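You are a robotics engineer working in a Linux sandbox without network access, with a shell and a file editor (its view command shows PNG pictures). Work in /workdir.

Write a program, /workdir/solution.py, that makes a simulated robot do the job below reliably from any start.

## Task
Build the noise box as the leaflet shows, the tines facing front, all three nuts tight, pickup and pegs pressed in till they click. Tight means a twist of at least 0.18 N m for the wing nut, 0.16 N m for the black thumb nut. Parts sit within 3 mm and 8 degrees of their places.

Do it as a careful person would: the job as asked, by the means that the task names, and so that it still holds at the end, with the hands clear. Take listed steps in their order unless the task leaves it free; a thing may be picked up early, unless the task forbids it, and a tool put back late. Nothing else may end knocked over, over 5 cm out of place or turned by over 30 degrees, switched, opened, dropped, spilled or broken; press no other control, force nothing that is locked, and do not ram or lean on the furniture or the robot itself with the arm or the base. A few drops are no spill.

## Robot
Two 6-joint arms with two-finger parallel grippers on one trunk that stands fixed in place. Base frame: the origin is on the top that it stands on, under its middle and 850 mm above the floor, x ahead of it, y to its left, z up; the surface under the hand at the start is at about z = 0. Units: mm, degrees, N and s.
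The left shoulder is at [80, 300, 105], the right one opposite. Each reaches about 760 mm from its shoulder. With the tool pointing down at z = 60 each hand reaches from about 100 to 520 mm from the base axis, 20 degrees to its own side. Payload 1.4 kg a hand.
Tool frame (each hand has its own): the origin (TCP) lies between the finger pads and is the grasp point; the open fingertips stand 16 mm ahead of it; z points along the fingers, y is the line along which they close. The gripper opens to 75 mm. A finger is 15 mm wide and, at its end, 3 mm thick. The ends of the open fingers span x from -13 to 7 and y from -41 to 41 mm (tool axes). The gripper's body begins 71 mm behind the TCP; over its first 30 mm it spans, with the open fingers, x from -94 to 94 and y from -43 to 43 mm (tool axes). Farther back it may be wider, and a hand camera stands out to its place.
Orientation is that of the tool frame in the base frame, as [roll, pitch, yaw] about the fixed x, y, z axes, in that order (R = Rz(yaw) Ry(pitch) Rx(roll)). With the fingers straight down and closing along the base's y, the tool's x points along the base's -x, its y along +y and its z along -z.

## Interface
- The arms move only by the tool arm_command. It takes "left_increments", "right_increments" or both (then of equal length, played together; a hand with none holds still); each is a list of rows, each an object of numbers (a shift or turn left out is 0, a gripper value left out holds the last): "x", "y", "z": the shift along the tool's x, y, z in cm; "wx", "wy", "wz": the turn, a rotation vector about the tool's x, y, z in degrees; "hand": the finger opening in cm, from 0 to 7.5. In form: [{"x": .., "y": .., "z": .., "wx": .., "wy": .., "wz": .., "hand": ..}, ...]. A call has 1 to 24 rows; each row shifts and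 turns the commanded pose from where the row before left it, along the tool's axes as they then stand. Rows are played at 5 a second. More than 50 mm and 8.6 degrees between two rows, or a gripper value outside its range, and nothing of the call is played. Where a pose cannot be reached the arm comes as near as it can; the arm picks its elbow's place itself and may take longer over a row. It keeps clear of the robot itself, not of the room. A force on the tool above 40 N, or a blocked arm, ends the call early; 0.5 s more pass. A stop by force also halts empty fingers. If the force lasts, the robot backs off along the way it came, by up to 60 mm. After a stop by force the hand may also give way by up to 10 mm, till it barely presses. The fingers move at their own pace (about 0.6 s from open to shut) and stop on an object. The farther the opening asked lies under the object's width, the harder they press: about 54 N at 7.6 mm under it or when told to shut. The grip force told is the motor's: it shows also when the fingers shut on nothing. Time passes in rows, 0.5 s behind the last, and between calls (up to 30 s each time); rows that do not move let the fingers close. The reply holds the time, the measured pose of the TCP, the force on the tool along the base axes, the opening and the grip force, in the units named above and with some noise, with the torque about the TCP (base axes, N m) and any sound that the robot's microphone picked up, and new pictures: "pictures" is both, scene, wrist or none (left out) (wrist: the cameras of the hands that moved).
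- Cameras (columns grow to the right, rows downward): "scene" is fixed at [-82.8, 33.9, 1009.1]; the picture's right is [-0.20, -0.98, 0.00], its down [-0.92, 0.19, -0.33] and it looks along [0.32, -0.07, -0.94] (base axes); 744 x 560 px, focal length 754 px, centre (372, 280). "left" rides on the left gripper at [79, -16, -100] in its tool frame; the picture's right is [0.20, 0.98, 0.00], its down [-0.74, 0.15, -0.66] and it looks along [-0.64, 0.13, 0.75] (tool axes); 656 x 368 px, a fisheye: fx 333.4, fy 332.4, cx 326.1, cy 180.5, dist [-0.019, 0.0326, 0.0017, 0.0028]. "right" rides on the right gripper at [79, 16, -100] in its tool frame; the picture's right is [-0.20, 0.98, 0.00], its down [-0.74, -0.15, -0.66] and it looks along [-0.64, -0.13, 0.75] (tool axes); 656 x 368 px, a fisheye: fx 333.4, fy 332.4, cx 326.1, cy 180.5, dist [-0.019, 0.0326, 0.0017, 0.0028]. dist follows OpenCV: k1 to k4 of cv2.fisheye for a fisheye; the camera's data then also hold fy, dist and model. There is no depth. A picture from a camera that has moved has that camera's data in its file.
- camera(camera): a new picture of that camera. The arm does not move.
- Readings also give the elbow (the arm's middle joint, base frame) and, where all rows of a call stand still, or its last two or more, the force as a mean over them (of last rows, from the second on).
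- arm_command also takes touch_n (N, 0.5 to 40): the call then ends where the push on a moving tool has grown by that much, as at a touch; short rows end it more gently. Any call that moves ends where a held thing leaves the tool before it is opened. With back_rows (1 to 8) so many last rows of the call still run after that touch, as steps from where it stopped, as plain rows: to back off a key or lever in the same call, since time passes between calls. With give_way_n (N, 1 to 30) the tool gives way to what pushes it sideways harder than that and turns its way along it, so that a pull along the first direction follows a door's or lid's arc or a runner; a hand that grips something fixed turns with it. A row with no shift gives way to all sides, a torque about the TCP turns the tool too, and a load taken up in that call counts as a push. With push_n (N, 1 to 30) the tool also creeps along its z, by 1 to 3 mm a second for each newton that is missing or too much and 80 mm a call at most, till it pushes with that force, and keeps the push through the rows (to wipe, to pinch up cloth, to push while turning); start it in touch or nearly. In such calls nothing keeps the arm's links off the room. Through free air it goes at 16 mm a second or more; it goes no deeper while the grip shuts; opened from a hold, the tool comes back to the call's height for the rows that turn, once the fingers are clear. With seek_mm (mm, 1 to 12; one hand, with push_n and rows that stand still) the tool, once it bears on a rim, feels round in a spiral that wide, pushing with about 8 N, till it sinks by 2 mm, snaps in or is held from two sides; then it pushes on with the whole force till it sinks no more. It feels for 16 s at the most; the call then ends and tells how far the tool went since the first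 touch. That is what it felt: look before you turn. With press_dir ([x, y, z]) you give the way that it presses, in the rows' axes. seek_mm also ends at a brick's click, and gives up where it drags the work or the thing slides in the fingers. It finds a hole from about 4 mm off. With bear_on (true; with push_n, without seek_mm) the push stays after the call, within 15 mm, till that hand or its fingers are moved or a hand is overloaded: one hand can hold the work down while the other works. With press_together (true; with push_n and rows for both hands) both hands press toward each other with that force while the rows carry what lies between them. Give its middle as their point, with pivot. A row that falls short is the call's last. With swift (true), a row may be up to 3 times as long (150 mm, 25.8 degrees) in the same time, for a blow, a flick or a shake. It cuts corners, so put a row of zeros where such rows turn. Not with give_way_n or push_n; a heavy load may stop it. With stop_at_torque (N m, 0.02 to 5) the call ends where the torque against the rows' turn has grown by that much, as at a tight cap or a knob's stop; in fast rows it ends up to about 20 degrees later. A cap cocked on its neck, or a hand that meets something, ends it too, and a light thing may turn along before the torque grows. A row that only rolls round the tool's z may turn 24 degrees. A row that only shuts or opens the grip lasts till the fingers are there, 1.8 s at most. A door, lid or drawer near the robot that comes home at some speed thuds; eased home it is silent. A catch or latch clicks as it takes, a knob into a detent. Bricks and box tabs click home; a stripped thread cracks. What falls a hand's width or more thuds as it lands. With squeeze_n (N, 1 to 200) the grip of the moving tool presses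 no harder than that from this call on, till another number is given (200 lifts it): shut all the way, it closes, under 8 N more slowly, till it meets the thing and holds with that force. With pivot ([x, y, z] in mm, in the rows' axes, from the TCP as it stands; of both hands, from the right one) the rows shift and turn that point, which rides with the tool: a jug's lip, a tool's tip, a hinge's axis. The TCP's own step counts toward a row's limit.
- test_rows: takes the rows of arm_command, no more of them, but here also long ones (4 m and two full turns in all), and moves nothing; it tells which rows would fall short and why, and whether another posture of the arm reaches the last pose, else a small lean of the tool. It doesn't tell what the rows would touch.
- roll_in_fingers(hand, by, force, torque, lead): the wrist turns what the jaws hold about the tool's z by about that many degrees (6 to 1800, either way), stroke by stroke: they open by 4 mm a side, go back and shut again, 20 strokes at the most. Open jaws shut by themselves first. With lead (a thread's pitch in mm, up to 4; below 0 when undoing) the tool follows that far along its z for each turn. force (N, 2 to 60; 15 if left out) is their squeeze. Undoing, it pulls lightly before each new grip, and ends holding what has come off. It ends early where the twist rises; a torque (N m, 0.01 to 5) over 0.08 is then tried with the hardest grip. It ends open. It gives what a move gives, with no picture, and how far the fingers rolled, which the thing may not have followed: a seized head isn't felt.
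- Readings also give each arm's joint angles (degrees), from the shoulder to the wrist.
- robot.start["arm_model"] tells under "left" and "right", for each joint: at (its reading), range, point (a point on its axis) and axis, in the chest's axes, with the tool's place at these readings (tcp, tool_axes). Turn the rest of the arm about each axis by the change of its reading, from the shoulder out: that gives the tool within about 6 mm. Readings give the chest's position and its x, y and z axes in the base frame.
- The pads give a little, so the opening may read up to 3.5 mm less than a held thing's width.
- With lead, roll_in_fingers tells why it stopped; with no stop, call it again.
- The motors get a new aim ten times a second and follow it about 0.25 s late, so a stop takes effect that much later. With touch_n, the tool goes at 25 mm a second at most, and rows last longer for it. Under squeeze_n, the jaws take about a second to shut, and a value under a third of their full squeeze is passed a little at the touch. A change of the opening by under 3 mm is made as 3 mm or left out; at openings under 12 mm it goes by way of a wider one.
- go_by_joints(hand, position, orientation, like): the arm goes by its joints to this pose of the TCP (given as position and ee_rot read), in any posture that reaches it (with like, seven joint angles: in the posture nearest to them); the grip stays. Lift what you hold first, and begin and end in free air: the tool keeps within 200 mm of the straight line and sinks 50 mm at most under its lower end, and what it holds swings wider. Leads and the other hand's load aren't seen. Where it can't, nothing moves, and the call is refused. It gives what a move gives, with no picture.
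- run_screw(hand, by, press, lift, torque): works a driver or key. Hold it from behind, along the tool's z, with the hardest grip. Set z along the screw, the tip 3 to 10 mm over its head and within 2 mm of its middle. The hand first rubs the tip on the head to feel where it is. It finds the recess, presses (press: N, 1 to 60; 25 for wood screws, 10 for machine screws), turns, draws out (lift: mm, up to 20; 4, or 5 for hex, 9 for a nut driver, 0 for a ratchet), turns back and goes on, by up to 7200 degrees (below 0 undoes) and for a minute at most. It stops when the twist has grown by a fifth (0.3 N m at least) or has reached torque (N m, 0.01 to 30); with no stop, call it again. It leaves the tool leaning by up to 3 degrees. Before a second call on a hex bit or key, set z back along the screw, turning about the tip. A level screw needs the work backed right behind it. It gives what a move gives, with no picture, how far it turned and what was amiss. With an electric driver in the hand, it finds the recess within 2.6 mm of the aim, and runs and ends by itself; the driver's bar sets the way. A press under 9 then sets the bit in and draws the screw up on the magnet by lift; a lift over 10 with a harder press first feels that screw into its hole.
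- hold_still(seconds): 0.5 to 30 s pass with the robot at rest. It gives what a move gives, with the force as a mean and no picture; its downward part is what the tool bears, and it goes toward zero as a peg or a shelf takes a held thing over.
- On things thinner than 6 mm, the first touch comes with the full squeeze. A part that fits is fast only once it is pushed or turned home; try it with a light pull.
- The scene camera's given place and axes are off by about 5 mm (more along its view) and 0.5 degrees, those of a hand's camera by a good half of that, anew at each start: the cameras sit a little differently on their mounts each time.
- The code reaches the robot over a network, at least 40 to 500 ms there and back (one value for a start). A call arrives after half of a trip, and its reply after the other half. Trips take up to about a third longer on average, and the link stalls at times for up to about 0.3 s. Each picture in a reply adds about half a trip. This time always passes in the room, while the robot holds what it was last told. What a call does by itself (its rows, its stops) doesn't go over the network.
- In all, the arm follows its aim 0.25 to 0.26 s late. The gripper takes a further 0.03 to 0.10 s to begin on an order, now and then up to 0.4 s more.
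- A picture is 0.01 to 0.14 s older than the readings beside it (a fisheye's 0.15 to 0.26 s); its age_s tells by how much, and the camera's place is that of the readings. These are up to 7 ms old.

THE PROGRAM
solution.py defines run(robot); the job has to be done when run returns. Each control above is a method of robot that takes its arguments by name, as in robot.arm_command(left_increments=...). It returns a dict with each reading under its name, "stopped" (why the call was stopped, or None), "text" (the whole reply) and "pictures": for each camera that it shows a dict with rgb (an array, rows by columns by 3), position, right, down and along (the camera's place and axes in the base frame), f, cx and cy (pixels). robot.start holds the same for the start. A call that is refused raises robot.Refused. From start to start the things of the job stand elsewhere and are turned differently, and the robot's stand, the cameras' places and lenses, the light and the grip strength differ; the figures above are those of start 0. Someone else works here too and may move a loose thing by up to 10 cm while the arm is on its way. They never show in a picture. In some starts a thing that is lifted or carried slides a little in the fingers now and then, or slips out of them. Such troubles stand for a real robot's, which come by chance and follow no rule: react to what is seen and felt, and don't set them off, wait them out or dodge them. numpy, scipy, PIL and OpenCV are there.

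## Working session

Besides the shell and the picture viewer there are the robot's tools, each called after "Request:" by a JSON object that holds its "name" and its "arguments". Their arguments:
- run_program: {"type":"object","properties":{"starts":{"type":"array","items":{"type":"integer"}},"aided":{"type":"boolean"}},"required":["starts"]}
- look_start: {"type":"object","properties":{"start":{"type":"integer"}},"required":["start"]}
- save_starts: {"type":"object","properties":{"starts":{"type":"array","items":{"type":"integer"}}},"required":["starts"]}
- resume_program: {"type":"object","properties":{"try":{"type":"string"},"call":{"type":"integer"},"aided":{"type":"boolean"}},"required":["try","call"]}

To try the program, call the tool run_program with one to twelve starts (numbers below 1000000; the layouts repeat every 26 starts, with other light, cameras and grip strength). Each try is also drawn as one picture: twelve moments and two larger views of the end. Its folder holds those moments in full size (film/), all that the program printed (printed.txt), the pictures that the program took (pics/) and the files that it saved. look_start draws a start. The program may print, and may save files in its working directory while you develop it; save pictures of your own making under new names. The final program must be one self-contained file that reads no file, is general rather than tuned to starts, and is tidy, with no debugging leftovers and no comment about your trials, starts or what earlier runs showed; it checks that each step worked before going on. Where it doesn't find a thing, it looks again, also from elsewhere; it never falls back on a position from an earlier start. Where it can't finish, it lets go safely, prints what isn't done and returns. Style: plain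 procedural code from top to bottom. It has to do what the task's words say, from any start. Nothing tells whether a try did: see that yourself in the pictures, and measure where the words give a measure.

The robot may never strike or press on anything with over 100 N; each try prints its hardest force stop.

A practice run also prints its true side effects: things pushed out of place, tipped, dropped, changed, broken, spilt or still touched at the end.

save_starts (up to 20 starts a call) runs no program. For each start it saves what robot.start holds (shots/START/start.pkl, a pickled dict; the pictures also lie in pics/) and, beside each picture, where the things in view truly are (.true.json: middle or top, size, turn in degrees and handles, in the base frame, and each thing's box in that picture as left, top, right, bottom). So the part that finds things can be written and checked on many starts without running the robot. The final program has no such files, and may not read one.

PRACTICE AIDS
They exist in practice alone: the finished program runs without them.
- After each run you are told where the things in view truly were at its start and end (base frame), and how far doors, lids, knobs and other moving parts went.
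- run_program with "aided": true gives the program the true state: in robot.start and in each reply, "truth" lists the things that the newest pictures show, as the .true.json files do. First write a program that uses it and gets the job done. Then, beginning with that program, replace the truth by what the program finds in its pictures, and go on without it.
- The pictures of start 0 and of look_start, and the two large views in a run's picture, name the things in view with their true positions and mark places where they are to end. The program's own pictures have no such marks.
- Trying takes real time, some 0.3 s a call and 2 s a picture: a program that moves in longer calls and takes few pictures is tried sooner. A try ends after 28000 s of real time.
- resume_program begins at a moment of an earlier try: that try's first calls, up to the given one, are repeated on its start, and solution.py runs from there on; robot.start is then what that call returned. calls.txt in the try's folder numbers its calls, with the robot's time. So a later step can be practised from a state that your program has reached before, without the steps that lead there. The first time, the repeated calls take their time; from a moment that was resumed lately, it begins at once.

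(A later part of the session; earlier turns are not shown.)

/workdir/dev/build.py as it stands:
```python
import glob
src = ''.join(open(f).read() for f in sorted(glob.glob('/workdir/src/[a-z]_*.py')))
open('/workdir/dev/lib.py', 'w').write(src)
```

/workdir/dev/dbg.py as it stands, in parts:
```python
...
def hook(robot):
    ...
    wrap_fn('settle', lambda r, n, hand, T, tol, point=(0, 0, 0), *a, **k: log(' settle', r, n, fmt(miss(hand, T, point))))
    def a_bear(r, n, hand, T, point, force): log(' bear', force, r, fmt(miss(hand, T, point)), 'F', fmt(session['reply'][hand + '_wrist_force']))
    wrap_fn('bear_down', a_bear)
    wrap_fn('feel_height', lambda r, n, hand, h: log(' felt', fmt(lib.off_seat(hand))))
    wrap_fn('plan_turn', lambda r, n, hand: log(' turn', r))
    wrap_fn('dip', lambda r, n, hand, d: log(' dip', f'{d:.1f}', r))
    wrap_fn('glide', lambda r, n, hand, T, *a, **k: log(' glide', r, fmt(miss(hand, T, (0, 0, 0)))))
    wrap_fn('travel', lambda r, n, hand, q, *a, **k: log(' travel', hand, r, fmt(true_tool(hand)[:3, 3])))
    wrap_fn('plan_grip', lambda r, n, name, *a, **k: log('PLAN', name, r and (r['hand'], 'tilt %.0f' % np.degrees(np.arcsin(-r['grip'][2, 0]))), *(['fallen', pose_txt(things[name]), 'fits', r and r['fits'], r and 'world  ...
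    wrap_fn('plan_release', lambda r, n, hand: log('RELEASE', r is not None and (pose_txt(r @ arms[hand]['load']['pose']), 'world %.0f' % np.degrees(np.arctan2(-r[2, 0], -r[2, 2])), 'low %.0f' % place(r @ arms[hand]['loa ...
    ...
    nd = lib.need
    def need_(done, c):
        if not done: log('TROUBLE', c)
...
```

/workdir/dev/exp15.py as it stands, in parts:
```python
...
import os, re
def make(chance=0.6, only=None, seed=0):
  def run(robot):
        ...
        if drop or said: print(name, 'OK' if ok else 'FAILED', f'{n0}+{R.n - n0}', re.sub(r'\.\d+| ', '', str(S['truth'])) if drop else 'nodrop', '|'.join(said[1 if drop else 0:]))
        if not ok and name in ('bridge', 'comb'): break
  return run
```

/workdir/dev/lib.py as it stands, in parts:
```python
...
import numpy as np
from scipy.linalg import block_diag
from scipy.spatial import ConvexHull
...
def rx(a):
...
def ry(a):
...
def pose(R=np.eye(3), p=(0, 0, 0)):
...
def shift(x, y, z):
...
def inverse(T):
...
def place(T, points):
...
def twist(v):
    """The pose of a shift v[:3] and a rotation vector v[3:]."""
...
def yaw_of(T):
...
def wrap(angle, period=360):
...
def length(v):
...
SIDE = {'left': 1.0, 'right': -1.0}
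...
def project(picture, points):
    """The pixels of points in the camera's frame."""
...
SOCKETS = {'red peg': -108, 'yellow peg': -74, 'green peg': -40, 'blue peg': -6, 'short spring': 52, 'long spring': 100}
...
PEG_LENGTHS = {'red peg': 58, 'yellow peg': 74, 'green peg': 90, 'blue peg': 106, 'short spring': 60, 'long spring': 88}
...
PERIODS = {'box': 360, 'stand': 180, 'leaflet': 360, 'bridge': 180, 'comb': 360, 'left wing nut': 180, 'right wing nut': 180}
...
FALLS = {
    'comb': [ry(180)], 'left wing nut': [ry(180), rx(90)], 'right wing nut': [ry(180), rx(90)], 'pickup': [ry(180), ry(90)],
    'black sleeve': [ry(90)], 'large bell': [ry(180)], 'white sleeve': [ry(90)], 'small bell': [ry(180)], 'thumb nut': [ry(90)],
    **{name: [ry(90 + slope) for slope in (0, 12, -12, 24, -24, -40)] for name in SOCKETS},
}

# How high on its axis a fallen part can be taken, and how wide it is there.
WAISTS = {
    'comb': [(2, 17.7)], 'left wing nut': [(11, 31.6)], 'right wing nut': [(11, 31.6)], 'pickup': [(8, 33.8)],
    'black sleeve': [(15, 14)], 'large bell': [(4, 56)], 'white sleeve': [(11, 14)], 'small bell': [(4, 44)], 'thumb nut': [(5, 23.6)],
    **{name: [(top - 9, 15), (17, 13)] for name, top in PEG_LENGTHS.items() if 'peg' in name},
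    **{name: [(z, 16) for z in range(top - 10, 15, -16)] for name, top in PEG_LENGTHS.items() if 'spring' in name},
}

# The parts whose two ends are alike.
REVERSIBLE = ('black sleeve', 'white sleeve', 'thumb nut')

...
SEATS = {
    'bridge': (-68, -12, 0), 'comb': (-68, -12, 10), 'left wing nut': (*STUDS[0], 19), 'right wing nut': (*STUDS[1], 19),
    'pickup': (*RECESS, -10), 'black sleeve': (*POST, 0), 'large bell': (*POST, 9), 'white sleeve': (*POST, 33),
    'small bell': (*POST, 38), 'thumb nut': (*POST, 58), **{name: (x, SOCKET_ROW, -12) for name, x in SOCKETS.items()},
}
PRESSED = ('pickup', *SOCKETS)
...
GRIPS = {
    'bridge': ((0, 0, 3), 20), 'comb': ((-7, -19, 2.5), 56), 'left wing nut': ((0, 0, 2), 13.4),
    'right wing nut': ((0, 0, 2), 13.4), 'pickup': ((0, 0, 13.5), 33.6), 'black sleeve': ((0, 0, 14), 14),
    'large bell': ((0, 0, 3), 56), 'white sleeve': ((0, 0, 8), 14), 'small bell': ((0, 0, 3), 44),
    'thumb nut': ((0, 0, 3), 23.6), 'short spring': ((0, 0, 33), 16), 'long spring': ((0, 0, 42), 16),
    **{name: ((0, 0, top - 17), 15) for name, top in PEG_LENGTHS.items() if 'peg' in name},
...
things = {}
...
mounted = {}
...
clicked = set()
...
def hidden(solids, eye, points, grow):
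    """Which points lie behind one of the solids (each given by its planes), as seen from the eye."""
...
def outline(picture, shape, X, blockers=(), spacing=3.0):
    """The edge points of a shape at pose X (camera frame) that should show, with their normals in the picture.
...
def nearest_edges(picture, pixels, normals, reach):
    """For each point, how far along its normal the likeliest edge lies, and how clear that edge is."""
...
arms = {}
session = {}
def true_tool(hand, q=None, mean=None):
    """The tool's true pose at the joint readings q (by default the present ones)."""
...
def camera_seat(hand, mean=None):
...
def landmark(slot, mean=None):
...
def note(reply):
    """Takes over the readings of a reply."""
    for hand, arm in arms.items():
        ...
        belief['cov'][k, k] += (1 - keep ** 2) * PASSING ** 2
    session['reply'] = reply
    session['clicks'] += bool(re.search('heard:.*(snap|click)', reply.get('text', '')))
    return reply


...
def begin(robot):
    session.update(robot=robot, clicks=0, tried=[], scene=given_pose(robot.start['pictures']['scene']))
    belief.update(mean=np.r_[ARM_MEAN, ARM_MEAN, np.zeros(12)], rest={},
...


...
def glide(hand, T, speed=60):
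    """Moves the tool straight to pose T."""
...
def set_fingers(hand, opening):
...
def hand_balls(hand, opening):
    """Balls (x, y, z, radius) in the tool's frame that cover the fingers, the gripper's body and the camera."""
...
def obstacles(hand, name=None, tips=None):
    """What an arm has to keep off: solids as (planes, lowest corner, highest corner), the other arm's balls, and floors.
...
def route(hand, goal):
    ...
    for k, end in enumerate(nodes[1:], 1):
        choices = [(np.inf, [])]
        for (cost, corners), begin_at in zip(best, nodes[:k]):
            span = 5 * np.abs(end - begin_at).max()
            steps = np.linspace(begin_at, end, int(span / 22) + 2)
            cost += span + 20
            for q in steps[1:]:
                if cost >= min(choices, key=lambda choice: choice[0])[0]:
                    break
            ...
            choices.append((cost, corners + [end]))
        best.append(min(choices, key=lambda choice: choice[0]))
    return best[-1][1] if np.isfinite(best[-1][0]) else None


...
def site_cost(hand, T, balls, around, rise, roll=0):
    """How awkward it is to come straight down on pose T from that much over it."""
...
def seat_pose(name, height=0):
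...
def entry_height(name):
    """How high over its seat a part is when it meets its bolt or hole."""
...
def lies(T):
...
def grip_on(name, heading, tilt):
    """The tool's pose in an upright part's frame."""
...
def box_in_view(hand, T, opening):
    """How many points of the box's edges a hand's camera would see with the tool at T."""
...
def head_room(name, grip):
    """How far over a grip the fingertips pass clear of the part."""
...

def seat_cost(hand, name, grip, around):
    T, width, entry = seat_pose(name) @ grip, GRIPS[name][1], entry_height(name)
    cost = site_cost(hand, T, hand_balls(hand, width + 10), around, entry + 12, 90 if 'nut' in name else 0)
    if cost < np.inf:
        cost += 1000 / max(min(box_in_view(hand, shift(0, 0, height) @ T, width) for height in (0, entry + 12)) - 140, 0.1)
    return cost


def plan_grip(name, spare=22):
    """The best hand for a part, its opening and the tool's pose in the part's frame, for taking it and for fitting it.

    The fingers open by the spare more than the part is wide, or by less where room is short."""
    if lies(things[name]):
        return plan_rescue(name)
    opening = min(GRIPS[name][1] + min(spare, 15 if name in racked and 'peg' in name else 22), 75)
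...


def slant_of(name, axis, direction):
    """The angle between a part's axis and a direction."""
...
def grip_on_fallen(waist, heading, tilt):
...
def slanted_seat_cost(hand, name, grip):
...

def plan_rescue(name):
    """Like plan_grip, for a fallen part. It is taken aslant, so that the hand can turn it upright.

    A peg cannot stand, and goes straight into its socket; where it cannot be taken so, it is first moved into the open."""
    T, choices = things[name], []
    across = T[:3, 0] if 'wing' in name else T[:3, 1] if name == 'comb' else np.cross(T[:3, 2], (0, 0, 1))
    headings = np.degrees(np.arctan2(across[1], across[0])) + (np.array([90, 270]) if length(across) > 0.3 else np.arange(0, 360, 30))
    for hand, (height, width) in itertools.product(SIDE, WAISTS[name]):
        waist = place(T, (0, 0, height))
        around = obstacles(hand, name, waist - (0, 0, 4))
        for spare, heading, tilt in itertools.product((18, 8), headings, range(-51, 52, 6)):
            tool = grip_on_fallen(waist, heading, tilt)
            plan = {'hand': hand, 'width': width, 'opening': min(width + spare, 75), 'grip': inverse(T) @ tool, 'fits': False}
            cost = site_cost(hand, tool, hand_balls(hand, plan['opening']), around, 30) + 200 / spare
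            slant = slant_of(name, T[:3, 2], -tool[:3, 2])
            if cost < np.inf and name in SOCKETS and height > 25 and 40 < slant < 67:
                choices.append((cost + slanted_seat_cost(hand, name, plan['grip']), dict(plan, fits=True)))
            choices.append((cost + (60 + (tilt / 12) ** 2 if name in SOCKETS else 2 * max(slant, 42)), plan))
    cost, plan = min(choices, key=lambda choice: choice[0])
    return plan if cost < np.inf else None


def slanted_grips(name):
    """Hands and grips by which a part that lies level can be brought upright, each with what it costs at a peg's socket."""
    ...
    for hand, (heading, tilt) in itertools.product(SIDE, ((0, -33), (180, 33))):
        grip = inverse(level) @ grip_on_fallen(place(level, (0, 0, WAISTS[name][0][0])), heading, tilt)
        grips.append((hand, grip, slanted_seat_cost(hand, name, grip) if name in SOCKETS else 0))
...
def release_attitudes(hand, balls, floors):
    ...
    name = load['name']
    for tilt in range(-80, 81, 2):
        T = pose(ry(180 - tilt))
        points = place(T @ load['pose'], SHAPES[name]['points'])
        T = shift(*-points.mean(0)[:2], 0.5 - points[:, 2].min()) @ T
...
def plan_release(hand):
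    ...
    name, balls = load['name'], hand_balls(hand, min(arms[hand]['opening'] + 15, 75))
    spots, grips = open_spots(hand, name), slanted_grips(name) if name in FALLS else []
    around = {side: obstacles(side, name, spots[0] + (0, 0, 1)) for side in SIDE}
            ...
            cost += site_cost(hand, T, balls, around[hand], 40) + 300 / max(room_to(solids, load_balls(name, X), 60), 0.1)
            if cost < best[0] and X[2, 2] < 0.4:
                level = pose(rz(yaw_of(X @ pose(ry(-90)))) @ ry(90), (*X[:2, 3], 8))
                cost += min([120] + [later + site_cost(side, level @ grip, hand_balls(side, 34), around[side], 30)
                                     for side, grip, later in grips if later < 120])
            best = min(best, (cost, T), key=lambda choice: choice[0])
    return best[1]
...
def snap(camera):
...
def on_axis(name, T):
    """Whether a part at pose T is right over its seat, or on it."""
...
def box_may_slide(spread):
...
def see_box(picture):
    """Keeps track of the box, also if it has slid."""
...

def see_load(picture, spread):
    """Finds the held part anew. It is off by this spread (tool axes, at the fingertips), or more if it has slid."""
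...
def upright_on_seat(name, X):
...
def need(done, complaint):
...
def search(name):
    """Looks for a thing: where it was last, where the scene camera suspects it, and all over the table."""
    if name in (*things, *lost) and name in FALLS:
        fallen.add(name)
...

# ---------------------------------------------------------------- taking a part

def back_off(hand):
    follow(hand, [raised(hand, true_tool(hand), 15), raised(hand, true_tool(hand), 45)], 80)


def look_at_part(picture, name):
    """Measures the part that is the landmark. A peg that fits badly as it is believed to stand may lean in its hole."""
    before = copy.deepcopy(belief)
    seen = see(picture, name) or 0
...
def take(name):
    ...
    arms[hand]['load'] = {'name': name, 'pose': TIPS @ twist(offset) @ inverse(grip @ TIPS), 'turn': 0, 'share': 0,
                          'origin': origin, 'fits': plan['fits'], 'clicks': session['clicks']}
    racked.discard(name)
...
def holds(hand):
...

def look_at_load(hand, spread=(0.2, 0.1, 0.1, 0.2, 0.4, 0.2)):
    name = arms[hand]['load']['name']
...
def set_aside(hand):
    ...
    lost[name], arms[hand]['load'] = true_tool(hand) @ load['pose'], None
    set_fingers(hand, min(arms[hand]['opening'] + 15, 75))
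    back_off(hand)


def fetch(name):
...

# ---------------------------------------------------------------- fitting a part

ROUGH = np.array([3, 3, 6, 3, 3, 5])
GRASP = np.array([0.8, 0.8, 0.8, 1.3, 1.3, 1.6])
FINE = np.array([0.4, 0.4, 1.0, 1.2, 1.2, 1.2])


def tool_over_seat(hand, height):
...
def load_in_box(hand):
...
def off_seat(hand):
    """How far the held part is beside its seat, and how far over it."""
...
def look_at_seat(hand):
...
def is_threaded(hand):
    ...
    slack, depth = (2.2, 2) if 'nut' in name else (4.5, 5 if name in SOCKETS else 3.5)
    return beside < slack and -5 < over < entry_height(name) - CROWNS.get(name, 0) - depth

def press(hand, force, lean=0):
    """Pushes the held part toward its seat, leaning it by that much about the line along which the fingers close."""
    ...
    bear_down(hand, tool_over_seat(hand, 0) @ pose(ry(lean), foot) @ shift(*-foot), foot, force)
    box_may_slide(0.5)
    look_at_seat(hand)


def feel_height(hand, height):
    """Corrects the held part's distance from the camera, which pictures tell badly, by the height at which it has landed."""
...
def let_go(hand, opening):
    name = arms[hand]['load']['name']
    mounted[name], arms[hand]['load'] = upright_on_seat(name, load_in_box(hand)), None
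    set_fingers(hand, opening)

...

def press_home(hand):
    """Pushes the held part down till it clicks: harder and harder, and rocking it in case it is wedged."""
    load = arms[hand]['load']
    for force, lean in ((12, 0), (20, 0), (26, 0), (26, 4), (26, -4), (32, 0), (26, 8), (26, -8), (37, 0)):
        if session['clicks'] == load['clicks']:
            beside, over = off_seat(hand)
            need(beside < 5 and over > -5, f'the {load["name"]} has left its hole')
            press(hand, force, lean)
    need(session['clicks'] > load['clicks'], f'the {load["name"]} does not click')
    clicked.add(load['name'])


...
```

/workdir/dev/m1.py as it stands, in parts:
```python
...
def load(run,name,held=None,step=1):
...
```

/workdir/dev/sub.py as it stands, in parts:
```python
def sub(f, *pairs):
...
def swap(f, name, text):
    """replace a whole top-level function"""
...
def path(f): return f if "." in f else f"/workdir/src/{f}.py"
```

```bash
cd /workdir; cp -r src src_v036; cat > /tmp/e.py <<'EOF'
from sub import *
sub('a_geometry', 'from scipy.linalg import block_diag', 'from scipy.linalg import block_diag, eigvalsh')
swap('d_vision', 'fit', '''
def share_of(found, normals):
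    """The share of an outline that was found. It counts for less if the edges across some direction are missing."""
    worst = eigvalsh(normals[found].T @ normals[found] + 3 * found.mean() * np.eye(2), normals.T @ normals + 3 * np.eye(2))[0]
    return min(found.mean(), worst + 0.2)


def fit(picture, shape, X, doubt, blockers=(), reaches=(6, 4, 2.5, 2)):
    """Moves a shape onto the picture's edges, as far as the covariance of its pose (in its own frame) allows.

    Gives the pose, what the picture alone tells about it (an information matrix), and the share of its edges found."""
    prior = np.linalg.inv(block_diag(doubt, 0.25 ** 2))
    v, start = np.zeros(7), X
    for reach in reaches:
        edge = outline(picture, shape, X, blockers)
        points, pixels, normals = edge['points'], edge['pixels'], edge['normals']
        if len(points) < 12:
            return {'pose': X, 'information': np.zeros((6, 6)), 'share': 0.0, 'edge': dict(edge, found=np.zeros(len(points), bool))}
        offsets, clear = nearest_edges(picture, pixels, normals, reach)
        push = np.stack([((project(picture, place(X, points + 0.01 * e)) - pixels) * normals).sum(1) / 0.01
                         for e in np.eye(3)], 1)
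        J = np.c_[push, np.radians(np.cross(points, push)), edge['rim']]
        offsets += J[:, :6] @ v[:6]
        for width in np.maximum(reach / np.array([1.5, 2.5, 4]), 0.6):
            weights = (clear > 0.3) * clear / (1 + ((offsets - J @ v) / width) ** 2) ** 2 / width ** 2
            information = J.T @ (J * weights[:, None])
            v = np.linalg.solve(information + prior, J.T @ (weights * offsets))
        X = start @ twist(v)
    found = (clear > 0.3) & (np.abs(offsets - J @ v) < 1)
    information = information[:6, :6] - np.outer(information[6, :6], information[6, :6]) / (information + prior)[6, 6]
    return {'pose': X, 'information': information, 'share': share_of(found, normals), 'edge': dict(edge, found=found)}
''')
# clicks
sub('e_belief', """    session['reply'] = reply
    session['clicks'] += bool(re.search('heard:.*(snap|click)', reply.get('text', '')))
""", """        name = arm['load'] and arm['load']['name']
        for sound in re.findall('heard:.*(snap|click|pop)', reply.get('text', '')) if name in PRESSED else ():
            (clicked.discard if sound == 'pop' else clicked.add)(name)
    session['reply'] = reply
""", '"""Takes over the readings of a reply."""', '"""Takes over the readings of a reply, and the click of a held part going home."""', 'robot=robot, clicks=0, tried', 'robot=robot, tried')
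sub('j_steps', ", 'fits': plan['fits'], 'clicks': session['clicks']}", ", 'fits': plan['fits']}",
"""    box_may_slide(0.5)
    look_at_seat(hand)


def feel""", """    need(holds(hand), f'the {arms[hand]["load"]["name"]} has slipped out')
    picture = snap(hand)
    box_may_slide(0.5)
    see_box(picture)
    see_load(picture, STEADY)


def feel""",
"def look_at_load(hand, spread=(0.2, 0.1, 0.1, 0.2, 0.4, 0.2)):", "def look_at_load(hand):",
"see_load(picture, spread)", "see_load(picture, STEADY)",
"""    return beside < slack and -5""", """    return name in clicked or beside < slack and -5""",
"""    mounted[name], arms[hand]['load'] = upright_on_seat(name, load_in_box(hand)), None
""", """    mounted[name] = shift(*SEATS[name]) if name in clicked else upright_on_seat(name, load_in_box(hand))
    arms[hand]['load'] = None
""",
"""    set_fingers(hand, min(arms[hand]['opening'] + 15, 75))
    back_off(hand)
""", """    set_fingers(hand, min(arms[hand]['opening'] + 15, 75))
    glide(hand, shift(0, 0, 3) @ true_tool(hand) @ shift(0, 0, -20))
    back_off(hand)
""",
"""# ---------------------------------------------------------------- taking a part
""", """# ---------------------------------------------------------------- taking a part

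# Tolerances of the tool's pose (base axes), and how little a held part shifts between two pictures (tool axes).
ROUGH = np.array([3, 3, 6, 3, 3, 5])
GRASP = np.array([0.8, 0.8, 0.8, 1.3, 1.3, 1.6])
FINE = np.array([0.4, 0.4, 1.0, 1.2, 1.2, 1.2])
STEADY = np.array([0.2, 0.1, 0.1, 0.2, 0.4, 0.2])

""",
"""# ---------------------------------------------------------------- fitting a part

ROUGH = np.array([3, 3, 6, 3, 3, 5])
GRASP = np.array([0.8, 0.8, 0.8, 1.3, 1.3, 1.6])
FINE = np.array([0.4, 0.4, 1.0, 1.2, 1.2, 1.2])

""", """# ---------------------------------------------------------------- fitting a part
""")
swap('j_steps', 'press_home', '''
def press_home(hand):
    """Pushes the held part down till it clicks: harder and harder, and rocking it in case it is wedged."""
    name = arms[hand]['load']['name']
    for force, lean in ((12, 0), (20, 0), (26, 0), (26, 4), (26, -4), (32, 0), (26, 8), (26, -8), (37, 0)):
        if name not in clicked:
            beside, over = off_seat(hand)
            need(beside < 5 and over > -5, f'the {name} has left its hole')
            press(hand, force, lean)
    need(name in clicked, f'the {name} does not click')
''')
# waists
sub('c_parts', """    'comb': [ry(180)], 'left wing nut': [ry(180), rx(90)], 'right wing nut': [ry(180), rx(90)], 'pickup': [ry(180), ry(90)],
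    'black sleeve': [ry(90)], 'large bell': [ry(180)], 'white sleeve': [ry(90)], 'small bell': [ry(180)], 'thumb nut': [ry(90)],
""", """    'bridge': [rx(90)], 'comb': [ry(180)], 'left wing nut': [ry(180), rx(90)], 'right wing nut': [ry(180), rx(90)],
    'pickup': [ry(180), ry(90)], 'black sleeve': [ry(90)], 'large bell': [ry(180)], 'white sleeve': [ry(90)],
    'small bell': [ry(180)], 'thumb nut': [ry(90)],
""", """# How high on its axis a fallen part can be taken, and how wide it is there.
WAISTS = {
    'comb': [(2, 17.7)], 'left wing nut': [(11, 31.6)], 'right wing nut': [(11, 31.6)], 'pickup': [(8, 33.8)],
    'black sleeve': [(15, 14)], 'large bell': [(4, 56)], 'white sleeve': [(11, 14)], 'small bell': [(4, 44)], 'thumb nut': [(5, 23.6)],
    **{name: [(top - 9, 15), (17, 13)] for name, top in PEG_LENGTHS.items() if 'peg' in name},
    **{name: [(z, 16) for z in range(top - 10, 15, -16)] for name, top in PEG_LENGTHS.items() if 'spring' in name},
}
""", """# Where a fallen part can be taken (x and z in its own frame), and how wide it is there.
WAISTS = {
    'bridge': [(x, 4.75, 9.5) for x in (0, -18, 18)], 'comb': [(x, 2, 17.7) for x in (-34, 34)],
    'left wing nut': [(0, 11, 31.6)], 'right wing nut': [(0, 11, 31.6)], 'pickup': [(0, 8, 33.8)],
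    'black sleeve': [(0, 15, 14)], 'large bell': [(0, 4, 56)], 'white sleeve': [(0, 11, 14)], 'small bell': [(0, 4, 44)],
    'thumb nut': [(0, 5, 23.6)],
    **{name: [(0, top - 9, 15), (0, 17, 13)] for name, top in PEG_LENGTHS.items() if 'peg' in name},
    **{name: [(0, z, 16) for z in range(top - 10, 15, -16)] for name, top in PEG_LENGTHS.items() if 'spring' in name},
}

# Along which of its own axes the fingers close on a fallen part that is not round.
ACROSS = {'bridge': 2, 'comb': 1, 'left wing nut': 0, 'right wing nut': 0}
""", "REVERSIBLE = ('black sleeve'", "REVERSIBLE = ('bridge', 'black sleeve'")
swap('g_planning', 'seat_cost', '''
def seat_cost(hand, name, grip, around):
    """How awkward it is to fit a part that is held so, and how poor the camera's view is then."""
    T, width, entry = seat_pose(name) @ grip, GRIPS[name][1], entry_height(name)
    cost = site_cost(hand, T, hand_balls(hand, width + 10), around, entry + 12, 90 if 'nut' in name else 0)
    if cost < np.inf:
        cost += 1000 / max(min(box_in_view(hand, shift(0, 0, height) @ T, width) for height in (0, entry + 12)) - 140, 0.1)
        eye, foot = (T @ camera_seat(hand))[:3, 3], seat_pose(name, 16)[:3, 3]
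        cost += 30 * (name in SOCKETS and hidden([solid[0] for solid in around[0]], eye, foot[None], 2)[0])
    return cost
''')
swap('g_planning', 'plan_grip', '''
def cheapest(choices):
    """The cheapest of some (cost, choice) pairs."""
    return min([(np.inf, None), *choices], key=lambda choice: choice[0])


def plan_grip(name):
    """The best hand for a part, its opening, the tool's pose in the part's frame, and whether it can be fitted so.

    The fingers open by less where room is short."""
    if lies(things[name]):
        return plan_rescue(name)
    choices = []
    for spare in (15 if name in racked and 'peg' in name else 22, 11, 6):
        cost, plan = plan_upright(name, min(GRIPS[name][1] + spare, 75))
        choices.append((cost + 500 / spare, plan))
        if cost < 90:
            break
    return cheapest(choices)[1]


def plan_upright(name, opening):
    """The cost and the plan for taking an upright part. If no grip suits its seat too, it is first moved into the open."""
    anyhow, best = range(0, 360, 15), (np.inf, None)
    headings = (0, 180) if name in PERIODS else anyhow
    for hand in SIDE:
        at_pick, at_seat = (obstacles(hand, name, place(T, GRIPS[name][0])) for T in (things[name], seat_pose(name)))
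        wide = hand_balls(hand, opening)
        rise = max(head_room(name, grip_on(name, 0, 0)) + 3, (entry_height(name) + 12) * on_axis(name, things[name]))
        for tilt in (0, 8, -8, 16, -16, 24, -24, 32, -32, 40, -40):
            lean_cost = (tilt / 8) ** 2 * (2 if name in SOCKETS and tilt < -10 else 0.7)
            if lean_cost + 15 > best[0]:
                continue
            picks = {h: site_cost(hand, things[name] @ grip_on(name, h, tilt), wide, at_pick, rise) for h in headings}
            if min(picks.values()) == np.inf:
                continue
            seats = {h: seat_cost(hand, name, grip_on(name, h, tilt), at_seat)
                     for h in (headings if name in ('bridge', 'comb') else anyhow)}
            for h in picks:
                seat = seats[h] if name == 'comb' else min(seats.values())
                plan = {'hand': hand, 'width': GRIPS[name][1], 'opening': opening, 'grip': grip_on(name, h, tilt), 'fits': seat < np.inf}
                best = cheapest([best, (picks[h] + min(seat, 1e5) + lean_cost, plan)])
    return best
''')
swap('g_planning', 'plan_rescue', '''
def plan_rescue(name):
    """Like plan_grip, for a fallen part. It is taken aslant, so that the hand can turn it upright.

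    A peg cannot stand, and goes straight into its socket; where it cannot be taken so, it is first moved into the open."""
    T, choices = things[name], []
    across = T[:3, ACROSS[name]] if name in ACROSS else np.cross(T[:3, 2], (0, 0, 1))
    headings = np.degrees(np.arctan2(across[1], across[0])) + (np.array([90, 270]) if length(across) > 0.3 else np.arange(0, 360, 30))
    for hand, (x, z, width) in itertools.product(SIDE, WAISTS[name]):
        waist = place(T, (x, 0, z))
        around = obstacles(hand, name, waist - (0, 0, 4))
        for spare, heading, tilt in itertools.product((18, 8), headings, range(-51, 52, 6)):
            tool = grip_on_fallen(waist, heading, tilt)
            plan = {'hand': hand, 'width': width, 'opening': min(width + spare, 75), 'grip': inverse(T) @ tool, 'fits': False}
            cost = site_cost(hand, tool, hand_balls(hand, plan['opening']), around, 30) + 200 / spare
            slant = slant_of(name, T[:3, 2], -tool[:3, 2])
            if cost < np.inf and name in SOCKETS and z > 25 and 40 < slant < 67:
                choices.append((cost + slanted_seat_cost(hand, name, plan['grip']), dict(plan, fits=True)))
            overhang = x * plan['grip'][0, 2] if name == 'comb' else abs(x) / 5
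            choices.append((cost + overhang + (tilt / 12) ** 2 + (60 if name in SOCKETS else 2 * max(slant, 42)), plan))
    return cheapest(choices)[1]
''')
sub('g_planning', 'place(level, (0, 0, WAISTS[name][0][0]))', 'place(level, (0, 0, WAISTS[name][0][1]))',
"""    for tilt in range(-80, 81, 2):
        T = pose(ry(180 - tilt))
""", """    for tilt in range(-80, 81, 2):
        T = pose(ry(180) @ rx(0.6 * tilt) if name == 'bridge' and abs(load['pose'][1, 2]) > 0.7 else ry(180 - tilt))
""",
"""slanted_grips(name) if name in FALLS else []""", """slanted_grips(name) if name not in ACROSS else []""",
"""            if cost < best[0] and X[2, 2] < 0.4:
""", """            cost += abs(wrap(yaw_of(X) - yaw_of(landmark('box')), PERIODS.get(name, 1))) / 10
            if cost < best[0] and grips and slant_of(name, X[:3, 2], (0, 0, 1)) > 66:
""",
"best = min(best, (cost, T), key=lambda choice: choice[0])", "best = cheapest([best, (cost, T)])",
"""        choices = [(np.inf, [])]
""", """        choices = []
""", "min(choices, key=lambda choice: choice[0])[0]:", "cheapest(choices)[0]:",
"""        for (cost, corners), begin_at in zip(best, nodes[:k]):
            span""", """        for (cost, corners), begin_at in zip(best, nodes[:k]):
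            if corners is None:
                continue
            span""",
"""        best.append(min(choices, key=lambda choice: choice[0]))
    return best[-1][1] if np.isfinite(best[-1][0]) else None""", """        best.append(cheapest(choices))
    return best[-1][1]""")
sub('j_steps', "if name in (*things, *lost) and name in FALLS:", "if name in (*things, *lost) and name in SEATS:")
EOF
cd /workdir/dev && PYTHONPATH=.:$PYTHONPATH python3 /tmp/e.py && python3 build.py; grep -n "clicks" ../src/*.py dbg.py exp1[245].py; cat p1.py | head -40; grep -rh "heard" ../runs/036*/log.txt | sed 's/^\[[^]]*\]//; s/ F .*//' | sort | uniq -c | sort -rn | head
```

```text
../src/j_steps.py:399:    """Pushes the held part down till it clicks: harder and harder, and rocking it in case it is wedged."""
from tru import *
import time, sys
off = float(sys.argv[1])
for s in map(int, sys.argv[2:]):
    d, T = shot(s); err = add_stand(T); begin(Fake(d)); things.clear(); mounted.clear(); racked.update(STAND_HOLES)
    T = {k: shift(off, 0, 0) @ X for k, X in T.items()}
    set_landmark('box', T.pop('box'), (1,) * 6); things.update(T); find_leaflet(developed(d['pictures']['scene'], 'scene'))
    for h in SIDE: arms[h]['q'] = PARKED
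    t = time.time(); out = []
    for n in SEATS:
        if n in things:
            P = plan_grip(n)
            if P:
                h, tips = P['hand'], GRIPS[n][0]; tilt = np.degrees(np.arcsin(-P['grip'][2, 0]))
                a = clearance(h, joints_for(h, things[n] @ P['grip']), hand_balls(h, P['opening']), obstacles(h, n, place(things[n], tips)))
                arms[h]['load'] = dict(name=n, pose=inverse(P['grip'])); turn = plan_turn(h); arms[h]['load'] = None
                if turn is None: out.append(n + ':NOTURN;')
                else:
                    b = clearance(h, joints_for(h, seat_pose(n) @ pose(rz(turn)) @ P['grip']), hand_balls(h, GRIPS[n][1] + 10), obstacles(h, n, place(seat_pose(n), tips)))
                    e = joints_for(h, seat_pose(n, entry_height(n) + 12) @ pose(rz(turn)) @ P['grip'])[2]
                    if min(a, b) < 6 or tilt < -20 or tilt > 35 or e < 50 or P['opening'] < GRIPS[n][1] + 14 or (n in SOCKETS and tilt < -10): out.append(f"{n}:{h[0]} t{tilt:.0f} {a:.0f}/{b:.0f} e{e:.0f} o{P['opening'] - GRIPS[n][1]:.0f};")
            else: out.append(n + ':NONE;')
            del things[n]
        mounted[n] = shift(*SEATS[n])
    print(s, ' '.join(out), round(time.time() - t), flush=True)
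      8  SOUND heard: snap
      1  SOUND heard: thud
      1  SOUND heard: pop
```

```bash
cd /workdir/dev; export OMP_NUM_THREADS=1; (python3 p1.py 0 $(seq 0 12) > p1a.txt 2>&1 &); python3 p1.py 0 $(seq 13 25) > p1b.txt 2>&1; sleep 15; cat p1a.txt p1b.txt
```

```text
Still running in the background as job /tmp/bash_jobs.1000/e6c2e9d671f3 (pid 12680).
```

```bash
cd /workdir/dev; cat p1a.txt p1b.txt; top -bn1 | head -12
```

```text
0 long spring:l t16 23/17 e47 o22; 51
1 long spring:l t16 40/17 e47 o22; 41
2 long spring:l t24 40/15 e45 o22; 40
3  41
4 red peg:l t-16 14/23 e108 o15; 41
5  45
6  42
7  43
8  45
9 comb:l t8 2/17 e100 o19; right wing nut:r t0 5/24 e92 o22; 47
10 red peg:l t-16 14/22 e105 o15; 39
11  41
12 red peg:l t-8 5/30 e96 o15; 38
13  48
14  42
15  46
16 comb:l t-8 4/15 e88 o19; 40
17  42
18  47
19  42
20  45
21  47
22  41
23 red peg:l t-16 14/22 e104 o15; 40
24 right wing nut:r t8 3/24 e80 o22; 43
25 large bell:r t-24 15/40 e122 o19; red peg:l t-16 15/23 e101 o15; 40
top - 17:31:04 up 12:31,  0 users,  load average: 0.87, 1.46, 1.07
Tasks: 80 total, 1 running, 79 sleep, 0 d-sleep, 0 stopped, 0 zombie
%Cpu(s):  0.0 us,  2.4 sy,  0.0 ni, 97.6 id,  0.0 wa,  0.0 hi,  0.0 si,  0.0 st 
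MiB Mem :   3984.7 total,   3446.3 free,    417.3 used,    403.6 buff/cache     
MiB Swap:      0.0 total,      0.0 free,      0.0 used.   3567.4 avail Mem 

  PID USER      PR  NI    VIRT    RES    SHR S  %CPU  %MEM     TIME+ COMMAND
    1 root      10 -10   67356  14596   9956 S   0.0   0.4   4:56.29 process_a+
    2 root      20   0       0      0      0 S   0.0   0.0   0:00.02 kthreadd
    3 root      20   0       0      0      0 S   0.0   0.0   0:00.00 pool_work+
    4 root       0 -20       0      0      0 I   0.0   0.0   0:00.00 kworker/R+
    5 root       0 -20       0      0      0 I   0.0   0.0   0:00.00 kworker/R+
```

```bash
cd /workdir/dev; python3 - <<'EOF'
s = open('exp15.py').read()
s = s.replace("def make(chance=0.6, only=None, seed=0):", "def make(chance=0.6, only=None, seed=0, last=None):")
s = s.replace("if not ok and name in ('bridge', 'comb'): break", "if not ok and name in ('bridge', 'comb') or name == last: break")
open('exp15.py', 'w').write(s)
EOF
cat > ../solution.py <<'EOF'
import sys; sys.path.insert(0, '/workdir/dev')
from exp15 import make
run = make(1.0, ['bridge', 'comb'], 0, 'comb')
EOF
```

```text
(no output)
```

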